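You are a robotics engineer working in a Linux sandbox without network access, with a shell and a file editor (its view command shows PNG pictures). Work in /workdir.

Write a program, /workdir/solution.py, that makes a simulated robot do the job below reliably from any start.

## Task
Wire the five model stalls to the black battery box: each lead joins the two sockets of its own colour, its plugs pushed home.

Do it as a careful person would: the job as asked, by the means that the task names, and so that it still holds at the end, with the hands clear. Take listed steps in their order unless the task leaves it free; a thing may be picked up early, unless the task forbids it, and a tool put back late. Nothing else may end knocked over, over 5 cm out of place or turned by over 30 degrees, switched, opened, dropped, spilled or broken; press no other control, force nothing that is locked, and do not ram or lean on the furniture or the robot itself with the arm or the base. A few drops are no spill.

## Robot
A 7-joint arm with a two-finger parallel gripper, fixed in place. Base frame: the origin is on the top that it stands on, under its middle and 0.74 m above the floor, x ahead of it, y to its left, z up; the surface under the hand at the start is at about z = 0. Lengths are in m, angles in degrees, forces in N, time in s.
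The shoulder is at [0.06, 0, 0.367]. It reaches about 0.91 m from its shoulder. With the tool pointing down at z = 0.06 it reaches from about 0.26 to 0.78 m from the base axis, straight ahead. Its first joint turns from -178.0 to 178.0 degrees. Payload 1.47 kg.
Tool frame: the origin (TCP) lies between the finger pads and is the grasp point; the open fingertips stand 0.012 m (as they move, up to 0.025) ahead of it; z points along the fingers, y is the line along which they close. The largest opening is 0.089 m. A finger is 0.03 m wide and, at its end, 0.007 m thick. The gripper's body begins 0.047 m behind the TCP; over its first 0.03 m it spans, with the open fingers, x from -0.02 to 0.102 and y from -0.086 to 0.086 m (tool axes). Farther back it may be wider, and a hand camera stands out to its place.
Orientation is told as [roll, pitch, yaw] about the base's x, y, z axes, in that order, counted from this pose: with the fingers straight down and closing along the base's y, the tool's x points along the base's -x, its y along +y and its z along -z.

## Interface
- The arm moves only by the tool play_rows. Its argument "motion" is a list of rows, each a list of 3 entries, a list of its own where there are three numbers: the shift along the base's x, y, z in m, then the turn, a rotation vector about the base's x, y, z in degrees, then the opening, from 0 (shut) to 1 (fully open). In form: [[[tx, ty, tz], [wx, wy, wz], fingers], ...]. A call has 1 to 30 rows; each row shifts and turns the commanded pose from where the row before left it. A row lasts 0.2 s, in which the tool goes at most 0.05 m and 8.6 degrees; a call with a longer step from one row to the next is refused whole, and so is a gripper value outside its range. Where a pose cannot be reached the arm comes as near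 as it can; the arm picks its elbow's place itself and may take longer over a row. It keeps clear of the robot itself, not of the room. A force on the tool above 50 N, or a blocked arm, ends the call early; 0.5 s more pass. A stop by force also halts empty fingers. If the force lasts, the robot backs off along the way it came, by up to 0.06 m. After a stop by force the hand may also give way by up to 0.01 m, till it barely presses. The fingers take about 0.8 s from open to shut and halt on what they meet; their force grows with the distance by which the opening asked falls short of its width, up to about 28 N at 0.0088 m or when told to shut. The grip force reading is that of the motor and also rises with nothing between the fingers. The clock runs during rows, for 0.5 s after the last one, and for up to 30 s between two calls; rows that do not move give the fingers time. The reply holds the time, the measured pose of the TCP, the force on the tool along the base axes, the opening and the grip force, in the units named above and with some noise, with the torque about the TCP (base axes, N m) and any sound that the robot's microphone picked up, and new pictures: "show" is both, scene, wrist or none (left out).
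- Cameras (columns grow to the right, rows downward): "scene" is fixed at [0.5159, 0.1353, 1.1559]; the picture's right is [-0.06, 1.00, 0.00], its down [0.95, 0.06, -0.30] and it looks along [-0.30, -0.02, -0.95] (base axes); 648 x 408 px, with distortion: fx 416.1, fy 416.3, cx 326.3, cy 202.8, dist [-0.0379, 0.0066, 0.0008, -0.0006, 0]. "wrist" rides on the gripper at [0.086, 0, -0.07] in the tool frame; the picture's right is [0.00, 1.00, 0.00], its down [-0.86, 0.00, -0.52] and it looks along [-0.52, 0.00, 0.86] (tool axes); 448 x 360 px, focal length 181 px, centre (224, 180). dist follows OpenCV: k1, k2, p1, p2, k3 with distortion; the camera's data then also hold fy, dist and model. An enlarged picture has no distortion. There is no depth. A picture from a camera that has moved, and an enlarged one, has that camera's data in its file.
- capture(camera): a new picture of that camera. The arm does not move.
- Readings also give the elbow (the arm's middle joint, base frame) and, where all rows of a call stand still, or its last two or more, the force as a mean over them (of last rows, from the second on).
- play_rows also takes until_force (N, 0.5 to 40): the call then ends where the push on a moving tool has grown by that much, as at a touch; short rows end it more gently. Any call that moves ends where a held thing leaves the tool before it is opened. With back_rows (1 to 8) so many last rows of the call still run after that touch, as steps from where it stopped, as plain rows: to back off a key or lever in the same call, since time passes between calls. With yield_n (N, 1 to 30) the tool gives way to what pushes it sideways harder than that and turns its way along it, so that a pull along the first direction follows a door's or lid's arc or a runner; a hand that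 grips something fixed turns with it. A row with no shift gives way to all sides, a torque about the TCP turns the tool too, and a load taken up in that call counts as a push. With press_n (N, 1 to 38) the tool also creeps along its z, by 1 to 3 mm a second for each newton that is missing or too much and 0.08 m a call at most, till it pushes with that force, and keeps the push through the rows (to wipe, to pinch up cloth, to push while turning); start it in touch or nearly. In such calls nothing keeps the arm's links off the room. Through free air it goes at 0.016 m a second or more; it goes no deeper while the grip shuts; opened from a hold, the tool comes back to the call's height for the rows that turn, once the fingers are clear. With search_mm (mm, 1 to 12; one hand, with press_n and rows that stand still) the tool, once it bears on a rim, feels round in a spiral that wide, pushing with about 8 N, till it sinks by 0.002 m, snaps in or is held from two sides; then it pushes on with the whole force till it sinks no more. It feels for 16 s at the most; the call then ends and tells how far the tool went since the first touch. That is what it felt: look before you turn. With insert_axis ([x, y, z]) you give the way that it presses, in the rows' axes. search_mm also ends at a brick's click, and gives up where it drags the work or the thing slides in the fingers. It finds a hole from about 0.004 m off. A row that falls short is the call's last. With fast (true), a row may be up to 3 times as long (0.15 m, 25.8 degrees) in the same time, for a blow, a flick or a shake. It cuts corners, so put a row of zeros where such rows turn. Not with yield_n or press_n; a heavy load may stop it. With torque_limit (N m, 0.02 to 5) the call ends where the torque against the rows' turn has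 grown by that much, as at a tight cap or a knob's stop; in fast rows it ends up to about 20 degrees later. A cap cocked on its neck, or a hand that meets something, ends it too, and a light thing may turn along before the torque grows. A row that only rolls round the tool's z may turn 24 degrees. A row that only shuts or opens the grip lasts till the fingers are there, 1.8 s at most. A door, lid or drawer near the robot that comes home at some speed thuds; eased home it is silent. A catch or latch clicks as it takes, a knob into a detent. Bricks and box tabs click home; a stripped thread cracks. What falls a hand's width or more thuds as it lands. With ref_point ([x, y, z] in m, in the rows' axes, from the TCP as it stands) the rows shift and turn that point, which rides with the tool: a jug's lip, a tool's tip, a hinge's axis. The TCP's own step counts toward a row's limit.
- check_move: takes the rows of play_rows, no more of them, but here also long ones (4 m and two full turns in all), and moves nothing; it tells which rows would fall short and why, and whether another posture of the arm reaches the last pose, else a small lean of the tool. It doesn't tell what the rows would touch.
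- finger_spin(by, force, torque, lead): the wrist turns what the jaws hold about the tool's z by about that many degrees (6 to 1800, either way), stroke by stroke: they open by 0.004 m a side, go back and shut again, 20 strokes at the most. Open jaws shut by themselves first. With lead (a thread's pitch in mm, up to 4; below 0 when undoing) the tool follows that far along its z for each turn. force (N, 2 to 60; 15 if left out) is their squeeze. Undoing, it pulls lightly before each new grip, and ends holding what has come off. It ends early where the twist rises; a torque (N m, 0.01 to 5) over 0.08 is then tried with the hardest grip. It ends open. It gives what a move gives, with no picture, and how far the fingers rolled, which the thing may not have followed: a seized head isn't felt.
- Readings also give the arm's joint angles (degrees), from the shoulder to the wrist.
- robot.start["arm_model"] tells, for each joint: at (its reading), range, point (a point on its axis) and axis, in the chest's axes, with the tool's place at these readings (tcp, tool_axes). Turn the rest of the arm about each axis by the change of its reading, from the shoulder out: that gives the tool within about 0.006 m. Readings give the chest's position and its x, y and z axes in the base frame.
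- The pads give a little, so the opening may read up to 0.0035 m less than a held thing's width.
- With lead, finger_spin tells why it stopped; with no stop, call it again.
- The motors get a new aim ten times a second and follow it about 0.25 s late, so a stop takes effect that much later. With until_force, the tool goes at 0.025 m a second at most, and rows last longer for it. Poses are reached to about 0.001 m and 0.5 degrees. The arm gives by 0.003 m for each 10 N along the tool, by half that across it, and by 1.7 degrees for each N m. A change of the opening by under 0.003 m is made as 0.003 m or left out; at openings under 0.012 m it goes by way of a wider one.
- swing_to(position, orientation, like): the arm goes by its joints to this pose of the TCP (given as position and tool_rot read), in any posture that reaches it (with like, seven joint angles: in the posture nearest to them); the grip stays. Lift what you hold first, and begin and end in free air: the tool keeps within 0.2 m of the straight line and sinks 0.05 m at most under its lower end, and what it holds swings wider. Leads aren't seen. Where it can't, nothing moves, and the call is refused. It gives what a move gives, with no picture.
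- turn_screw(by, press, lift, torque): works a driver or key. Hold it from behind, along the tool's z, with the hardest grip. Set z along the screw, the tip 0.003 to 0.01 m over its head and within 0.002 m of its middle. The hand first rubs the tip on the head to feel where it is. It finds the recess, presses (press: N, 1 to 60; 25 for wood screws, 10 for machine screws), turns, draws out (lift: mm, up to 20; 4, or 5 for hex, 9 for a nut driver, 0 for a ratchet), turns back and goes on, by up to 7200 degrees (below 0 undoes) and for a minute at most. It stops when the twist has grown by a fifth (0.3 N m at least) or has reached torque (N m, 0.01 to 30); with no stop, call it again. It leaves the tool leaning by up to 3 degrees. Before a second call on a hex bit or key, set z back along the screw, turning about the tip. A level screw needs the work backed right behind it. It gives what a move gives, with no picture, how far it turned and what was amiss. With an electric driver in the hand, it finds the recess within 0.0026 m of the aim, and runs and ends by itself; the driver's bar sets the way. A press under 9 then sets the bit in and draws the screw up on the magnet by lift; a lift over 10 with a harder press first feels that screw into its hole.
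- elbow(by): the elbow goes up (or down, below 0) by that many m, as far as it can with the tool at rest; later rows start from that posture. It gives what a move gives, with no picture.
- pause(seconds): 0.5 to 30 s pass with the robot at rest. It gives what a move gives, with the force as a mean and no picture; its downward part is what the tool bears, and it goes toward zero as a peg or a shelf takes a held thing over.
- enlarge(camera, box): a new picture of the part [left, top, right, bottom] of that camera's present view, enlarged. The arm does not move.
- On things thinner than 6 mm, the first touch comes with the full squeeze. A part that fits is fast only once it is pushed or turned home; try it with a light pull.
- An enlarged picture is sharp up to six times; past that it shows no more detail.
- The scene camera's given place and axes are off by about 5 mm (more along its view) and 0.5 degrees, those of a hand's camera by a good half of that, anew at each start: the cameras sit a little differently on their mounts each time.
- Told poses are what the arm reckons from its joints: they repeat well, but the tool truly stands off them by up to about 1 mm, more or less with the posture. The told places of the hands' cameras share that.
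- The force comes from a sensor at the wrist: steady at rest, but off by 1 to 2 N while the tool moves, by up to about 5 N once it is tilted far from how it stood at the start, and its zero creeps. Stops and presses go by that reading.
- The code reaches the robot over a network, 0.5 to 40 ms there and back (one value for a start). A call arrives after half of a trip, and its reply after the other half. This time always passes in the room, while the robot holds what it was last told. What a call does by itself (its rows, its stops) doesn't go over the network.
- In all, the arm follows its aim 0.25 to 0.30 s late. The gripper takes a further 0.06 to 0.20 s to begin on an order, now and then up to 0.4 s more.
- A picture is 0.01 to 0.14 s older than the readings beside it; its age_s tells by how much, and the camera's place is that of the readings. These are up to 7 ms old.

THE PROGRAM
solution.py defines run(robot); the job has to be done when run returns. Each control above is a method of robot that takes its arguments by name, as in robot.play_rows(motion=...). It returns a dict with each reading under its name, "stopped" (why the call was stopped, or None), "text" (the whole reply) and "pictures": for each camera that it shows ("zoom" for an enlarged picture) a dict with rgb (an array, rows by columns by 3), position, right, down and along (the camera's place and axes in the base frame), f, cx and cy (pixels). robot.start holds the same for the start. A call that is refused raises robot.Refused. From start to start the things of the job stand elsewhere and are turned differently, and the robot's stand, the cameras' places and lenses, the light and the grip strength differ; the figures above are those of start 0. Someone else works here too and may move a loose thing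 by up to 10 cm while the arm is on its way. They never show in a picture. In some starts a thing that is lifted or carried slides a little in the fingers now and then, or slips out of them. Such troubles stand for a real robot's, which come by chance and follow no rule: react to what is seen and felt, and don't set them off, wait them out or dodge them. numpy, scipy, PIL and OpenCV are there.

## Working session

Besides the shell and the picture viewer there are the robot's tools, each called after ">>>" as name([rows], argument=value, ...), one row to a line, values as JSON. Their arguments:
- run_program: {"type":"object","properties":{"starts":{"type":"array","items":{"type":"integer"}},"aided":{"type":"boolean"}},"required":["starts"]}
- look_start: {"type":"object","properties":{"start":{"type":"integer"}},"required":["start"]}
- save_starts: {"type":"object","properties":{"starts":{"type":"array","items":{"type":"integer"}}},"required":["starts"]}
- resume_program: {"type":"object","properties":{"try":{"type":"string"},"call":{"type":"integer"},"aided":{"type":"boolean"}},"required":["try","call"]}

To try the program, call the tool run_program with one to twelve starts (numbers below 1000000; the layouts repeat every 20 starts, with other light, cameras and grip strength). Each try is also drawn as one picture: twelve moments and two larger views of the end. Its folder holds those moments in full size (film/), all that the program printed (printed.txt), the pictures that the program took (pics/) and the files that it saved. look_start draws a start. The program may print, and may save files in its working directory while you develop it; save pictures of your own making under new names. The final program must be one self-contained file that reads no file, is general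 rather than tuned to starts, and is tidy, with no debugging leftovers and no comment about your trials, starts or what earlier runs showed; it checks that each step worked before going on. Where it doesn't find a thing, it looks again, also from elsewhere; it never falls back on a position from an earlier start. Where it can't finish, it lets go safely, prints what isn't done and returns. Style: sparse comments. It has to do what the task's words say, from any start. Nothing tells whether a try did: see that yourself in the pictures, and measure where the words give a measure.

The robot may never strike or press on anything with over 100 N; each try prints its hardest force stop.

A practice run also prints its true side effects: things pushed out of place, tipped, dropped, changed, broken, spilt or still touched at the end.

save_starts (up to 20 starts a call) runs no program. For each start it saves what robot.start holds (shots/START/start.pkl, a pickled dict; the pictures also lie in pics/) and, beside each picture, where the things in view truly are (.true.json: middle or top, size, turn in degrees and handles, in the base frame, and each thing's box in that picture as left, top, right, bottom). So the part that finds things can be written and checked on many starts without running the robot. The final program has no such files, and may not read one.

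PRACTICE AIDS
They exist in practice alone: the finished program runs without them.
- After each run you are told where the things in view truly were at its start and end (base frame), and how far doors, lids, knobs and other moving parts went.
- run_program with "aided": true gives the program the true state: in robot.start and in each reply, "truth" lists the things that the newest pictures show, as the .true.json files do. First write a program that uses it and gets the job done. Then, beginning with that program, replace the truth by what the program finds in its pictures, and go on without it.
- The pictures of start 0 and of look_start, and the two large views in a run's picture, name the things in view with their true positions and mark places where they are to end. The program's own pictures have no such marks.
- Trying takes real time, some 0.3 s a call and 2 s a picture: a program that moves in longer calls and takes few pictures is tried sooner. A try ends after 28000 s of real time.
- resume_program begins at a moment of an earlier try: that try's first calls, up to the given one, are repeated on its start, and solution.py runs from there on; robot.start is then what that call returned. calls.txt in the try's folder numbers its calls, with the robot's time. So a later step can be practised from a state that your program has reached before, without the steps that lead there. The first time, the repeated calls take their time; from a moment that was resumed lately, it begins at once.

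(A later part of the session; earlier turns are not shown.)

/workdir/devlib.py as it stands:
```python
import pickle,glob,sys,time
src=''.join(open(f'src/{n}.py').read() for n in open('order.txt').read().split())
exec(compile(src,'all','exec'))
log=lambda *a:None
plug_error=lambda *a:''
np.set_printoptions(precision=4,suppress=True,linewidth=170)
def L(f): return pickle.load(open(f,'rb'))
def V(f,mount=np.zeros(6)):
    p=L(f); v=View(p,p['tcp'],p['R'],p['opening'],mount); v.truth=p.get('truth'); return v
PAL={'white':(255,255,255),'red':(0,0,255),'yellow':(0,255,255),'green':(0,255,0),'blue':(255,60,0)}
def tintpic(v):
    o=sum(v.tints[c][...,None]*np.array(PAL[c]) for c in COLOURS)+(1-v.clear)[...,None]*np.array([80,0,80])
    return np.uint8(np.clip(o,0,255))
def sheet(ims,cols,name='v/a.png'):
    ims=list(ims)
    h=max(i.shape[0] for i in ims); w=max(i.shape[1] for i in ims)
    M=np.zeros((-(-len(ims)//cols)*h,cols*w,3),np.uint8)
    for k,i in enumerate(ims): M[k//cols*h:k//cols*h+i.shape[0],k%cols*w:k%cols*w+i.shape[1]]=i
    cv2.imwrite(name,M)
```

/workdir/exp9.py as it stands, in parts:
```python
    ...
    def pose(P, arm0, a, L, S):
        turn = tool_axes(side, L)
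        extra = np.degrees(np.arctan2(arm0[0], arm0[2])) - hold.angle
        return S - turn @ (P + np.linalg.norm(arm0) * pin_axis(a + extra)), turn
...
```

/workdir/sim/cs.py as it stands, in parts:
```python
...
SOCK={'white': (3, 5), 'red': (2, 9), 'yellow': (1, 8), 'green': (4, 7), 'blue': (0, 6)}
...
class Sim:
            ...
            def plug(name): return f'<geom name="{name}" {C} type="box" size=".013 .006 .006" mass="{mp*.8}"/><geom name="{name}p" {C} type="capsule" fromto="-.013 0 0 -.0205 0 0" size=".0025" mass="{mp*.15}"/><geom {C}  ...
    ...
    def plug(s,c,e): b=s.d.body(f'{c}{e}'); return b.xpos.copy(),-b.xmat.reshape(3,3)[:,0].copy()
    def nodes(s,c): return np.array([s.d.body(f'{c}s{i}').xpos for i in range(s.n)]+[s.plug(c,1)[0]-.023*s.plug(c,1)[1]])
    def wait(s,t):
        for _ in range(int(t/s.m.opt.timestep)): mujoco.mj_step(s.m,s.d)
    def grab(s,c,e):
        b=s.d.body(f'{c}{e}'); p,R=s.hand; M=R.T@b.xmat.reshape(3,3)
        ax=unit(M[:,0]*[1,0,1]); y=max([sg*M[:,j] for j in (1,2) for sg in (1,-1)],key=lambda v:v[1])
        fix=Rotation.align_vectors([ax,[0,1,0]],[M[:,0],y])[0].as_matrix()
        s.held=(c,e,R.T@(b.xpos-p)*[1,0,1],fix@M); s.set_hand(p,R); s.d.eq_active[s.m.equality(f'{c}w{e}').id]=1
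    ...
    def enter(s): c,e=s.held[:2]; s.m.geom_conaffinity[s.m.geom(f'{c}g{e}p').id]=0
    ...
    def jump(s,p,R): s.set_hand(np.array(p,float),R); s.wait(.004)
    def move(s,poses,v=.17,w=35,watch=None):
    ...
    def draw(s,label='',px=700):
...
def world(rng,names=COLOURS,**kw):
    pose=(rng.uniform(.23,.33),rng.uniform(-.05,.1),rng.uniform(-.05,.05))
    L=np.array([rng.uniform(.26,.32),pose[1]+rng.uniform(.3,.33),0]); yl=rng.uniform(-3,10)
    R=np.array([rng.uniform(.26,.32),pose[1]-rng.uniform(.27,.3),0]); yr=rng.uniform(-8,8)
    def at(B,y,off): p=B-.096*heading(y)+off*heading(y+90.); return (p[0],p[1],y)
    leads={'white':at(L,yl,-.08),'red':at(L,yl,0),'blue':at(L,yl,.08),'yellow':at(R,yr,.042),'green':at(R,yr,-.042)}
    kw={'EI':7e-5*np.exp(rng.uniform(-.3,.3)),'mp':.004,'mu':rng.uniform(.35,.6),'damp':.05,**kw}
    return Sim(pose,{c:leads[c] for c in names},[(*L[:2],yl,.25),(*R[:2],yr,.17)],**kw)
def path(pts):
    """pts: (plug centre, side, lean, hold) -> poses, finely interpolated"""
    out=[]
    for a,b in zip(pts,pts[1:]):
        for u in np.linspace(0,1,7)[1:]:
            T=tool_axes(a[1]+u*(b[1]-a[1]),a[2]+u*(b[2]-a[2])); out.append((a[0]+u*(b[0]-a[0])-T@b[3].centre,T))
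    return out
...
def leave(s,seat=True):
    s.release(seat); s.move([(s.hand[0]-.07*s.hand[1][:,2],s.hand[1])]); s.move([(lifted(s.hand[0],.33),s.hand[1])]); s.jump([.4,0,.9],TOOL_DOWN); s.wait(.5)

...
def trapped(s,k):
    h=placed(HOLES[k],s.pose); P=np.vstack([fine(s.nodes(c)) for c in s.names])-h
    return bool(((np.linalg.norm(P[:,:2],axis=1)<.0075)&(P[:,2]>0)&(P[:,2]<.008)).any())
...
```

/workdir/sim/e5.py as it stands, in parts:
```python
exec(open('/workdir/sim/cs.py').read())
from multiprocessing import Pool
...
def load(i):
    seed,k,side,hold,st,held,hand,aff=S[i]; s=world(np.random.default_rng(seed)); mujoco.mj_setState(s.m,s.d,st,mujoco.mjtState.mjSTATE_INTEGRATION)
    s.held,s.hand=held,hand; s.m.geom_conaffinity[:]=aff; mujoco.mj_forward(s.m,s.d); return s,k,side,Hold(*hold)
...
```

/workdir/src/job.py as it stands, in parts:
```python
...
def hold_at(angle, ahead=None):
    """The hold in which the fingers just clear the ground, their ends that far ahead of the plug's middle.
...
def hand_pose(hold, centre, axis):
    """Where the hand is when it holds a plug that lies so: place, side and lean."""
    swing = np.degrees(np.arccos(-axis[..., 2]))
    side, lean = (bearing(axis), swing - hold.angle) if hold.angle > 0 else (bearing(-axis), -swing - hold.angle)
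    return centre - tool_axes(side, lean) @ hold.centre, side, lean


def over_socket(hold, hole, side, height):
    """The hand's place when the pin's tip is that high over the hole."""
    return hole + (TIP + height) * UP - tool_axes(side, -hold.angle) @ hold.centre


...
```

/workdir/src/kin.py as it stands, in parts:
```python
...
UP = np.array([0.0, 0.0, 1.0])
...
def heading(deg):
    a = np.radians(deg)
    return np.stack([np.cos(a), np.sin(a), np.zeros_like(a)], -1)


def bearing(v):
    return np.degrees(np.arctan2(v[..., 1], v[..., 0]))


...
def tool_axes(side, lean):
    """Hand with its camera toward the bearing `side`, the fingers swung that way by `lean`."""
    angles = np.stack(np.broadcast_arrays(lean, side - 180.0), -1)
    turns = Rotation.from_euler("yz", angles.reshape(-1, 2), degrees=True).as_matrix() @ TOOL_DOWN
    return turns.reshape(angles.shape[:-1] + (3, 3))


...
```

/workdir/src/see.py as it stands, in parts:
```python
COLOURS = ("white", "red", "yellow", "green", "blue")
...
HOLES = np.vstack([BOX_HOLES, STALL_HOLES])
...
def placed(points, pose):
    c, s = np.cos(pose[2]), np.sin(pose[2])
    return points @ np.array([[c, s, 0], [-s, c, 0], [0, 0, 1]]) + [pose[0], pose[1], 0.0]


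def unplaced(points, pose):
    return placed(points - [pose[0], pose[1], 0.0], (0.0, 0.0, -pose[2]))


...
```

View /workdir/v/a.png

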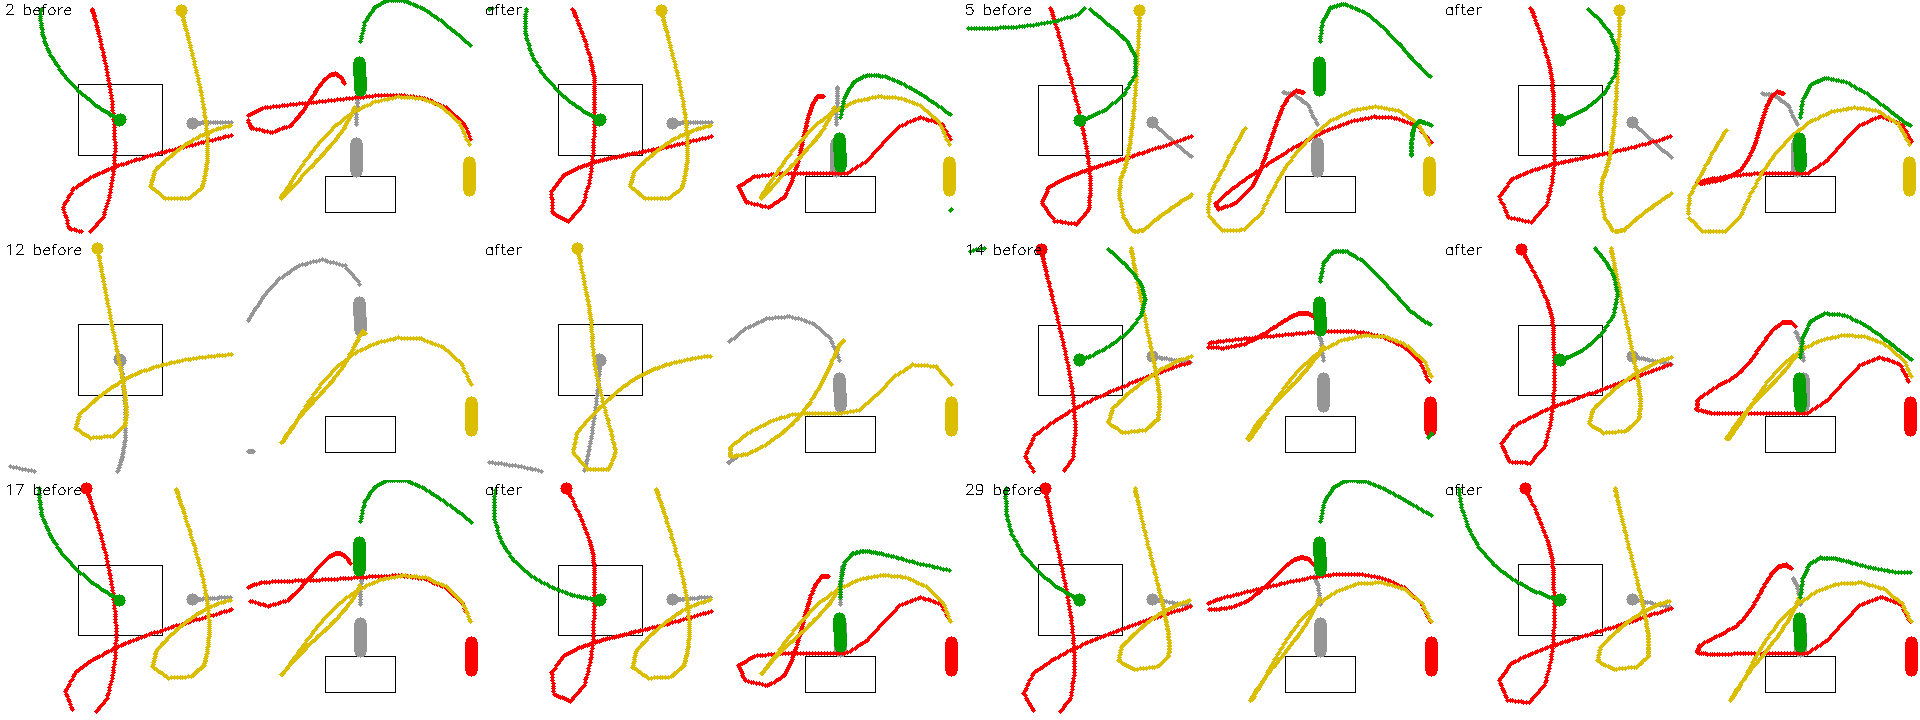

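```bash
cd /workdir && cat > sim/e6.py <<'E'
src=open('/workdir/sim/e5.py').read().split("def one(i)")[0]; exec(src)
X,Y=heading(0.),heading(90.); h=.0015
VAR={'y27':lambda:[(.03,0*X),(h,0*X),(h,.027*Y),(h,-.027*Y),(h,0*X)],
'off':lambda:[(.05,.026*Y),(h,.026*Y),(h,-.026*Y),(h,0*X)],
'circ':lambda:[(.03,0*X),(h,0*X)]+[(h,min(1,a/90)*np.array([.02,.027,0])*heading(1.*a)) for a in range(30,481,30)]+[(h,0*X)],
'offx':lambda:[(.05,.026*Y),(h,.026*Y),(h,-.026*Y),(h,-.02*X),(h,.02*X),(h,0*X)],
}
def one(a):
    i,v=a; s,k,side,hold=load(i); hole=placed(HOLES[k],s.pose); T=tool_axes(side,-hold.angle); at=lambda h,d=0:(over_socket(hold,hole,side,h)+d,T)
    s.move([at(*x) for x in VAR[v]()],v=.08); s.wait(.7); s.enter(); s.move([at(-.006)],v=.03); return trapped(s,k)
for v in VAR: R=Pool(2).map(one,[(i,v) for i in range(len(S))]); print(v,[i for i,r in enumerate(R) if r],flush=True)
E
time python3 sim/e6.py
```

```text
y27 [1, 2, 5, 7, 13, 14, 15, 16, 17, 18, 22, 27, 28, 29]
off [1, 2, 7, 16, 17, 19]
circ [2, 12, 17]
offx [2, 17, 19, 22, 28]
real	4m15.362s
user	8m4.168s
sys	0m0.341s
```

```bash
cd /workdir && python3 - <<'E'
s=open('sim/e6.py').read()
a=s.index('VAR={'); b=s.index('def one')
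s=s[:a]+'''def helix(r,pitch,top=.065,last=1): return [(top,0*X)]+[(max(h,top-pitch*a/360),r*heading(1.*a)) for a in range(0,int(360*(top/pitch+last)),60)]+[(h,0*X)]
VAR={'h12/10':lambda:helix(.012,.01),'h18/12':lambda:helix(.018,.012),'h12/20':lambda:helix(.012,.02)}
'''+s[b:]
open('sim/e6.py','w').write(s)
E
time python3 sim/e6.py
```

```text
  File "/workdir/sim/e6.py", line 5
    def one(i)")[0]; exec(src)
              ^
SyntaxError: unterminated string literal (detected at line 5)

real	0m0.056s
user	0m0.036s
sys	0m0.003s
```

```bash
cd /workdir && cat > sim/e6.py <<'E'
src=open('/workdir/sim/e5.py').read().split("def one(i)")[0]; exec(src)
X,Y=heading(0.),heading(90.); h=.0015
def helix(r,pitch,top=.065,last=1): return [(top,0*X)]+[(max(h,top-pitch*a/360),r*heading(1.*a)) for a in range(0,int(360*(top/pitch+last)),60)]+[(h,0*X)]
VAR={'h12/10':lambda:helix(.012,.01),'h18/12':lambda:helix(.018,.012),'h12/20':lambda:helix(.012,.02)}
def one(a):
    i,v=a; s,k,side,hold=load(i); hole=placed(HOLES[k],s.pose); T=tool_axes(side,-hold.angle); at=lambda h,d=0:(over_socket(hold,hole,side,h)+d,T)
    s.move([at(*x) for x in VAR[v]()],v=.08); s.wait(.7); s.enter(); s.move([at(-.006)],v=.03); return trapped(s,k)
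for v in VAR: R=Pool(2).map(one,[(i,v) for i in range(len(S))]); print(v,[i for i,r in enumerate(R) if r],flush=True)
E
time python3 sim/e6.py
```

```text
h12/10 [1, 19]
h18/12 [26]
h12/20 [1, 18, 19]
real	6m10.608s
user	11m38.467s
sys	0m0.323s
```

```bash
cd /workdir
cat > sim/e7.py <<'E'
exec(open('/workdir/sim/cs.py').read())
from multiprocessing import Pool
def one(a):
    c,e,V,seed=a; s=world(np.random.default_rng(seed),[c]); k=SOCK[c][0]; hole=placed(HOLES[k],s.pose); p,ax=s.plug(c,e); hold=hold_at(30.); st=hand_pose(hold,p,heading(bearing(ax)))
    s.jump(st[0],tool_axes(*st[1:])); s.grab(c,e); own=np.sign(p[1]-s.pose[1]); w=np.sign(HOLES[k,1]) or own
    s0=st[1]%360-(360 if own<0 else 0); H,low,xr,yr,sl,sf=V; land=placed(np.array([xr,w*yr,0]),s.pose)
    s.move(path([(p,s0,60,hold),(p+.05*UP,s0,60,hold),(np.array([max(.3,p[0]),p[1],H]),own*100,0,hold),(land+H*UP,w*sl,-30,hold),(land+low*UP,w*sl,-30,hold),(hole+.15*UP,w*sf,-30,hold)])); s.enter()
    s.move(path([(hole+.15*UP,w*sf,-30,hold),(hole+.013*UP,w*sf,-30,hold)])); leave(s)
    b,ax=s.plug(c,1-e); N=unplaced(s.nodes(c),s.pose); rel=unplaced(b,s.pose)
    return [rel[0],w*rel[1],w*bearing(ax),np.degrees(np.arcsin(ax[2])),((N[:,0]>.1)&(np.abs(N[:,1])<.17)).any()],s.draw(f'{V}',480)
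def study(V,show=None):
    R=Pool(2).map(one,[(c,e,V,sd) for c in COLOURS for e in (0,1) for sd in (1+e,3+e,5+e)]); X=np.array([r[0] for r in R]).reshape(5,6,-1)
    print(V,*[f"{c[0]}:({x[:,0].min():.2f},{x[:,0].max():.2f})({x[:,1].min():.2f},{x[:,1].max():.2f})[{x[:,2].min():.0f},{x[:,2].max():.0f}]{np.abs(x[:,3]).max():.0f}/{x[:,4].sum():.0f}".replace('0.','.') for c,x in zip(COLOURS,X)],flush=True)
    return [np.min([r[1] for r in R[6*i:6*i+6]],0) for i in range(5)]
ims=[]
for V in [(.5,.2,.06,.36,60,0),(.5,.13,.06,.36,60,0),(.5,.13,.06,.30,90,20)]: ims+=study(V)
sheet(ims,5)
E
time python3 sim/e7.py
```

```text
(0.5, 0.2, 0.06, 0.36, 60, 0) w:(.00,.03)(.17,.32)[61,80]11/0 r:(.00,.02)(.17,.27)[61,78]18/0 y:(-.01,.03)(.18,.32)[46,84]11/0 g:(-.03,.04)(.22,.30)[54,77]3/0 b:(-.04,.04)(.24,.30)[56,78]0/0
(0.5, 0.13, 0.06, 0.36, 60, 0) w:(-.02,.12)(.15,.33)[47,114]20/2 r:(-.02,.02)(.17,.27)[61,78]18/0 y:(-.00,.06)(.17,.31)[41,138]15/1 g:(-.02,.07)(.20,.30)[56,140]1/4 b:(-.02,.06)(.22,.30)[61,124]5/2
(0.5, 0.13, 0.06, 0.3, 90, 20) w:(.04,.11)(.18,.23)[28,178]23/5 r:(.05,.12)(.16,.22)[83,158]22/6 y:(.04,.10)(.18,.25)[21,163]11/3 g:(.02,.11)(.18,.23)[5,89]5/1 b:(.02,.12)(.16,.24)[14,172]28/3
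real	1m32.260s
user	2m52.387s
sys	0m0.216s
```

View /workdir/v/a.png

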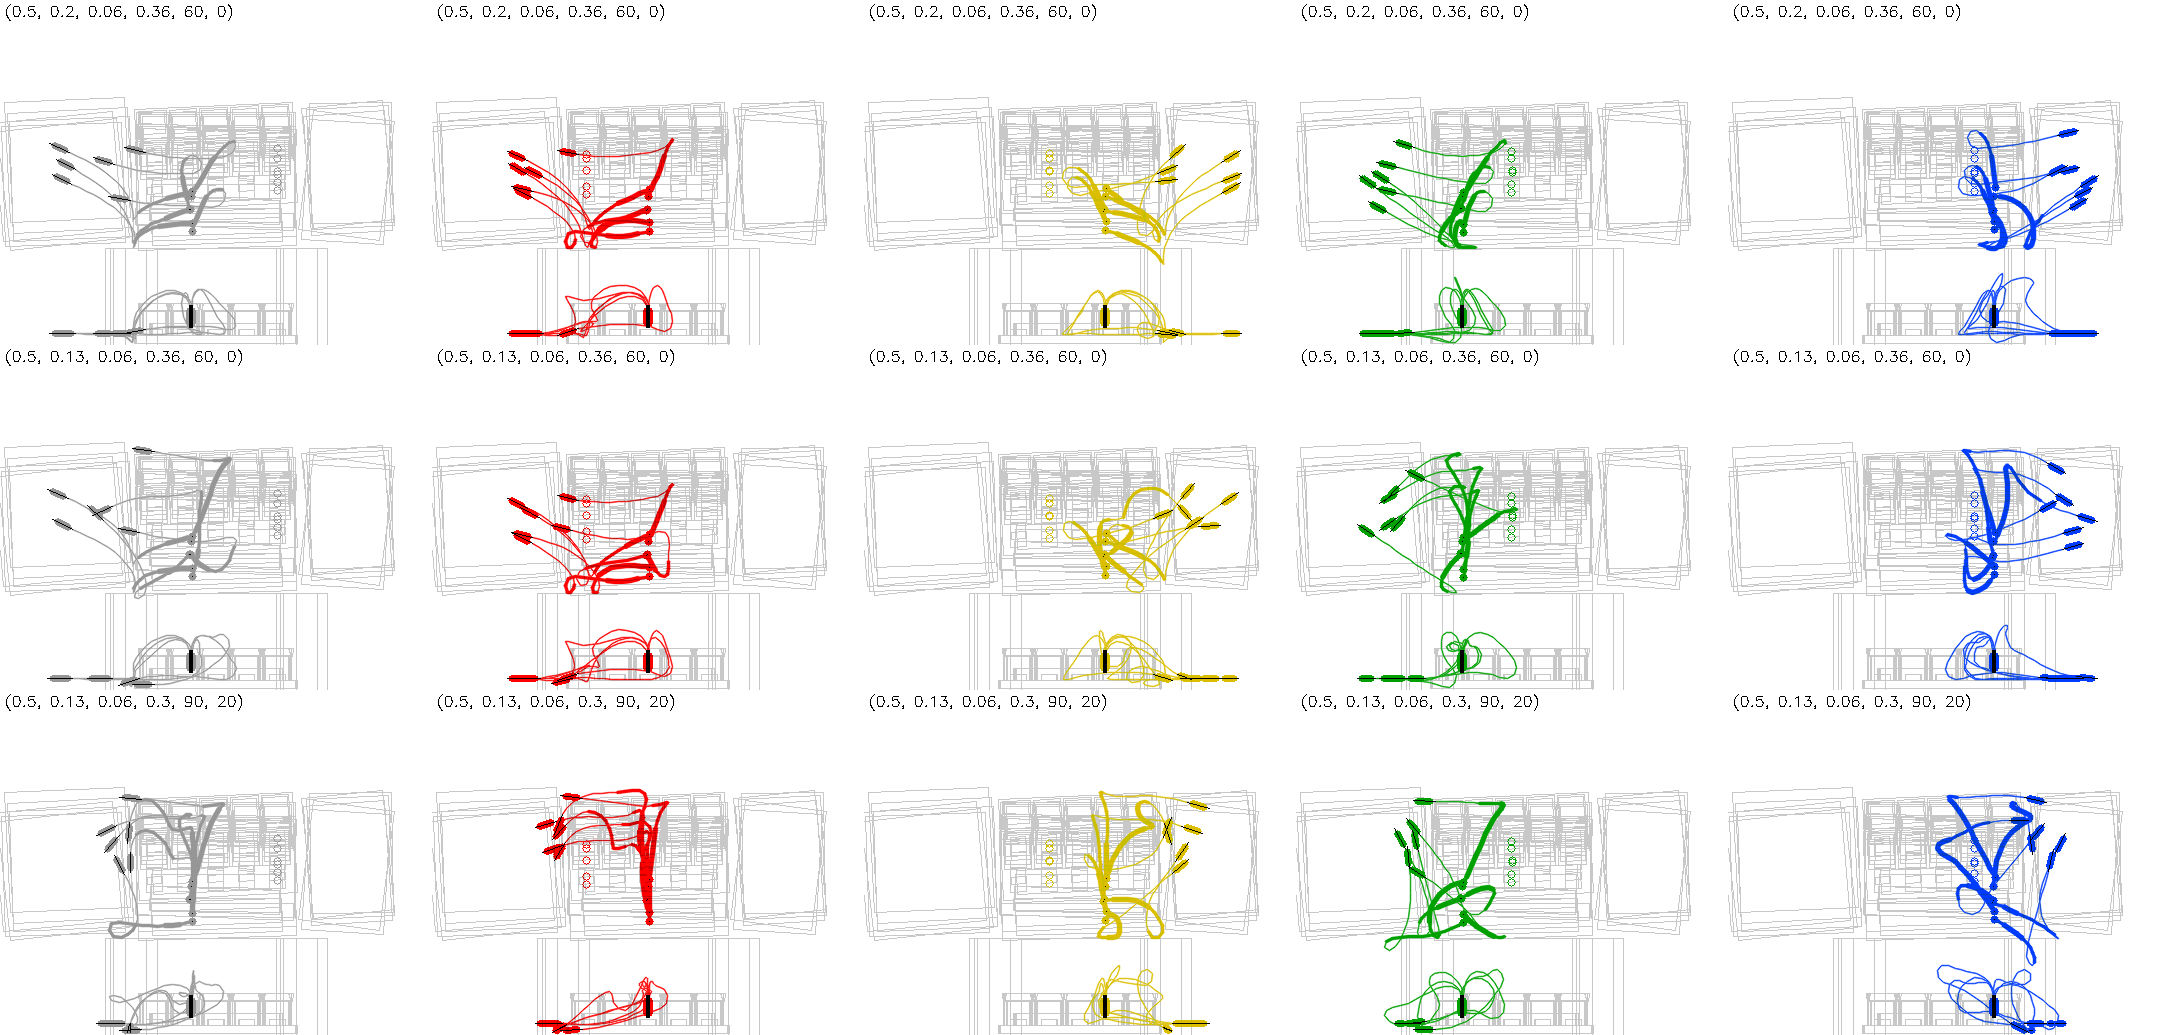

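```bash
cd /workdir && python3 - <<'E'
s=open('sim/e7.py').read()
s=s[:s.index('for V in [')]+"for V in eval(sys.argv[1]): ims+=study(V)\nsheet(ims,5)\n"
open('sim/e7.py','w').write(s)
E
time python3 sim/e7.py "[(.5,.2,.06,.33,0,0),(.5,.2,.06,.30,-45,-20),(.5,.2,.1,.30,-45,-40),(.5,.25,.06,.25,-70,-20),(.5,.2,.06,.36,60,-30),(.5,.2,.12,.33,0,-30)]"
```

```text
(0.5, 0.2, 0.06, 0.33, 0, 0) w:(-.05,.03)(.18,.34)[45,78]23/0 r:(-.02,.03)(.16,.29)[59,89]3/0 y:(-.06,.04)(.19,.37)[60,105]3/0 g:(-.03,.03)(.20,.37)[37,82]0/0 b:(-.06,.04)(.31,.38)[45,117]16/0
(0.5, 0.2, 0.06, 0.3, -45, -20) w:(-.06,.03)(.20,.34)[60,80]18/0 r:(-.08,.03)(.22,.28)[61,82]3/0 y:(-.04,.05)(.25,.33)[58,83]0/0 g:(-.04,.05)(.22,.36)[32,86]14/0 b:(-.01,.03)(.24,.38)[46,65]16/0
(0.5, 0.2, 0.1, 0.3, -45, -40) w:(-.03,.06)(.23,.33)[52,77]3/0 r:(-.05,.05)(.21,.26)[56,80]5/0 y:(-.01,.09)(.27,.33)[53,73]0/0 g:(-.01,.09)(.23,.36)[38,82]11/0 b:(.00,.11)(.24,.38)[27,56]18/0
(0.5, 0.25, 0.06, 0.25, -70, -20) w:(-.05,.06)(.23,.30)[53,67]4/0 r:(-.05,.06)(.19,.28)[53,71]12/0 y:(-.02,.08)(.24,.30)[50,76]0/0 g:(-.03,.07)(.18,.31)[-4,58]8/0 b:(-.01,.05)(.23,.38)[23,55]19/0
(0.5, 0.2, 0.06, 0.36, 60, -30) w:(-.01,.04)(.17,.33)[61,79]14/0 r:(-.01,.03)(.17,.28)[54,79]21/0 y:(-.01,.03)(.18,.32)[36,69]12/0 g:(-.03,.03)(.19,.30)[52,74]0/0 b:(-.02,.03)(.21,.30)[57,92]4/0
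(0.5, 0.2, 0.12, 0.33, 0, -30) w:(-.03,.07)(.19,.32)[47,75]12/0 r:(.02,.05)(.17,.26)[53,78]13/0 y:(-.01,.09)(.22,.38)[48,85]10/0 g:(-.01,.05)(.18,.37)[43,64]14/0 b:(-.00,.11)(.26,.38)[32,96]18/0
real	2m54.810s
user	5m25.640s
sys	0m0.384s
```

```bash
cd /workdir && wc -l src/*.py && cat src/kin.py src/arm.py
```

```text
   85 src/arm.py
   59 src/dev.py
  587 src/job.py
  116 src/kin.py
  101 src/plug.py
  195 src/see.py
  126 src/world.py
 1269 total
from collections import namedtuple

import numpy as np
import cv2
from scipy.optimize import least_squares, linear_sum_assignment
from scipy.spatial import cKDTree
from scipy.spatial.transform import Rotation

UP = np.array([0.0, 0.0, 1.0])
TOOL_DOWN = np.diag([-1.0, 1.0, -1.0])
POLE = np.array([-0.10, 0.168])


def unit(v):
    return v / np.linalg.norm(v, axis=-1, keepdims=True)


def heading(deg):
    a = np.radians(deg)
    return np.stack([np.cos(a), np.sin(a), np.zeros_like(a)], -1)


def bearing(v):
    return np.degrees(np.arctan2(v[..., 1], v[..., 0]))


def wrap(deg):
    return (deg + 180.0) % 360.0 - 180.0


def tool_axes(side, lean):
    """Hand with its camera toward the bearing `side`, the fingers swung that way by `lean`."""
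    angles = np.stack(np.broadcast_arrays(lean, side - 180.0), -1)
    turns = Rotation.from_euler("yz", angles.reshape(-1, 2), degrees=True).as_matrix() @ TOOL_DOWN
    return turns.reshape(angles.shape[:-1] + (3, 3))


def side_and_lean(turn):
    side = bearing(np.cross(UP, turn[:, 1]))
    return side, np.degrees(np.arctan2(turn[:, 2] @ heading(side), -turn[2, 2]))


class Kinematics:
    def __init__(self, start):
        model = start["arm_model"]
        chest = np.array(start["chest position"])
        self.zero = np.radians(model["at"])
        self.low, self.high = np.radians(model["range"]).T
        self.points = np.array(model["point"]) + chest
        self.axes = unit(np.array(model["axis"]))
        self.tcp = np.array(model["tcp"]) + chest
        self.tool = np.array(model["tool_axes"]).T
        self.skew = np.array([np.cross(np.eye(3), a) for a in self.axes])

    def forward(self, q):
        n = len(q)
        rot, shift = np.tile(np.eye(3), (n, 1, 1)), np.zeros((n, 3))
        points, axes = np.empty((n, 7, 3)), np.empty((n, 7, 3))
        for j in range(7):
            points[:, j] = rot @ self.points[j] + shift
            axes[:, j] = rot @ self.axes[j]
            a = (q[:, j] - self.zero[j])[:, None, None]
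            k = self.skew[j]
            rot = rot @ (np.eye(3) + np.sin(a) * k + (1 - np.cos(a)) * (k @ k))
            shift = points[:, j] - rot @ self.points[j]
        return rot @ self.tcp + shift, rot @ self.tool, points, axes

    def follow(self, q, places, turns, rounds, settle=0.0):
        """Joints near q that reach the poses, and by how much they miss."""
        for k in range(rounds + 1):
            tcp, rot, points, axes = self.forward(q)
            twist = Rotation.from_matrix(turns @ rot.transpose(0, 2, 1)).as_rotvec()
            error = np.hstack([places - tcp, 0.2 * twist])
            if k == rounds:
                return q, np.linalg.norm(error, axis=1)
            jac = np.concatenate([np.cross(axes, tcp[:, None] - points), 0.2 * axes], 2)
            room = np.minimum(q - self.low, self.high - q)
            drift = 0.5 * np.sign(self.low + self.high - 2 * q) * np.clip(0.15 - room, 0, None)
            drift[:, 2] -= settle * q[:, 2] * (k < rounds - 3)
            weighted = np.clip(room / 0.1, 0.05, 1.0)[:, :, None] * jac
            gram = jac.transpose(0, 2, 1) @ weighted + 2e-5 * np.eye(6)
            rest = error - np.einsum("nji,nj->ni", jac, drift)
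            step = (weighted @ np.linalg.solve(gram, rest[:, :, None]))[:, :, 0] + drift
            step /= np.maximum(1.0, np.abs(step).max(1, keepdims=True) / 0.3)
            q = np.clip(q + step, self.low + 0.01, self.high - 0.01)

    def postures(self, places, turns):
        """Elbow-up postures for each pose, with the last joint wound three ways, and their costs."""
        wrist = places - 0.25 * turns[:, :, 2]
        out = bearing(wrist - self.points[0])
        last = wrap(out - bearing(np.cross(UP, turns[:, :, 1])))
        seeds = np.tile([0.0, 20.0, 0.0, 130.0, 0.0, 60.0, 0.0], (3, len(places), 1))
        seeds[:, :, 0] = out
        seeds[:, :, 6] = np.clip([last, last - 360.0, last + 360.0], -160, 160)
        q, miss = self.follow(np.radians(seeds.reshape(-1, 7)), np.tile(places, (3, 1)),
                              np.tile(turns, (3, 1, 1)), 30, settle=0.15)
        return q.reshape(3, -1, 7), np.where(miss < 0.001, self.strain(q), np.inf).reshape(3, -1)

    def track(self, q, places, turns):
        """Follows several ways at once (steps by ways); gives the last joints and the worst cost of each."""
        q, cost = np.tile(q, (places.shape[1], 1)), 0.0
        for place, turn in zip(places, turns):
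            q, miss = self.follow(q, place, turn, 6, settle=0.1)
            cost = np.maximum(cost, np.where(miss < 0.002, self.strain(q), np.inf))
        return q, cost

    def strain(self, q):
        """How awkward a posture is: elbow out or near the pole, joints folded, stretched or near their ends."""
        deg, joints = np.degrees(q), self.forward(q)[2]
        across = unit(np.cross(joints[:, 4] - joints[:, 0], UP))
        elbow_out = np.einsum("ni,ni->n", joints[:, 3] - joints[:, 0], across)
        to_pole = np.linalg.norm(joints[:, 2:, :2] - POLE, axis=2).min(1)
        excess = [np.abs(elbow_out) / 0.18, np.abs(deg[:, 4]) / 120, (deg[:, 3] - 150) / 12, (22 - deg[:, 5]) / 15,
                  (np.abs(deg[:, 6]) - 160) / 15, (0.15 - to_pole) / 0.02]
        self.parts = np.clip(excess, 0, None) ** 2  # DEV
        return np.sum(np.clip(excess, 0, None) ** 2, 0)


class Stuck(Exception):
    """A step did not go as it should."""


class Arm:
    """Keeps the commanded pose and turns poses into rows."""

    def __init__(self, robot):
        self.robot = robot
        self.kin = Kinematics(robot.start)
        self.grip, self.heard = 1.0, ""
        self.note(robot.start)
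        self.rebase()

    def note(self, reply):
        self.state = reply
        self.q = np.radians(reply["joint angles"])
        self.tcp = np.array(reply["position"])
        self.axes = Rotation.from_euler("xyz", reply["tool_rot"], degrees=True).as_matrix() @ TOOL_DOWN
        self.opening = reply["opening"]
        self.heard += str(reply.get("heard") or "")
        return reply

    def rebase(self):
        self.place, self.turn = self.tcp.copy(), self.axes.copy()

    def rows(self, poses, step, swing):
        rows = []
        place, turn = self.place, self.turn
        for next_place, next_turn in poses:
            shift = next_place - place
            twist = Rotation.from_matrix(next_turn @ turn.T).as_rotvec(degrees=True)
            n = int(max(1, np.ceil(np.linalg.norm(shift) / step), np.ceil(np.linalg.norm(twist) / swing)))
            rows += [[(shift / n).tolist(), (twist / n).tolist(), self.grip]] * n
            place, turn = next_place, next_turn
        return rows

    def in_reach(self, poses):
        try:
            return not self.robot.check_move(motion=self.rows(poses, 1.0, 90.0)).get("would fall short")
        except self.robot.Refused:
            return False

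    def play(self, poses, step=0.035, **options):
        """Runs through the poses; true if the last one was reached without a stop."""
        rows = self.rows(poses, step, 7.0)
        for k in range(0, len(rows), 30):
            if self.note(self.robot.play_rows(motion=rows[k:k + 30], **options))["stopped"]:
                self.rebase()
                return False
        self.place, self.turn = np.array(poses[-1][0]), poses[-1][1]
        off = Rotation.from_matrix(self.turn @ self.axes.T).magnitude()
        if np.linalg.norm(self.place - self.tcp) > 0.008 or off > 0.05:
            self.rebase()
            return False
        return True

    def line(self, place, turn=None, **options):
        return self.play([(np.asarray(place, float), self.turn if turn is None else turn)], **options)

    def still(self, rows=1, **options):
        return self.note(self.robot.play_rows(motion=[[[0, 0, 0], [0, 0, 0], self.grip]] * rows, **options))

    def set_width(self, width):
        """The opening for the rows to come."""
        self.grip = float(np.clip(width / 0.0887, 0.0, 1.0))

    def fingers(self, width):
        self.set_width(width)
        return self.still()["opening"]

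    def swing(self, place, turn, q):
        angles = Rotation.from_matrix(turn @ TOOL_DOWN).as_euler("xyz", degrees=True)
        try:
            self.note(self.robot.swing_to(position=place.tolist(), orientation=angles.tolist(),
                                          like=np.degrees(q).tolist()))
        except self.robot.Refused:
            return False
        self.rebase()
        if self.state["stopped"] or np.linalg.norm(self.tcp - place) > 0.004:
            return False
        self.place, self.turn = place.copy(), turn
        return True
```

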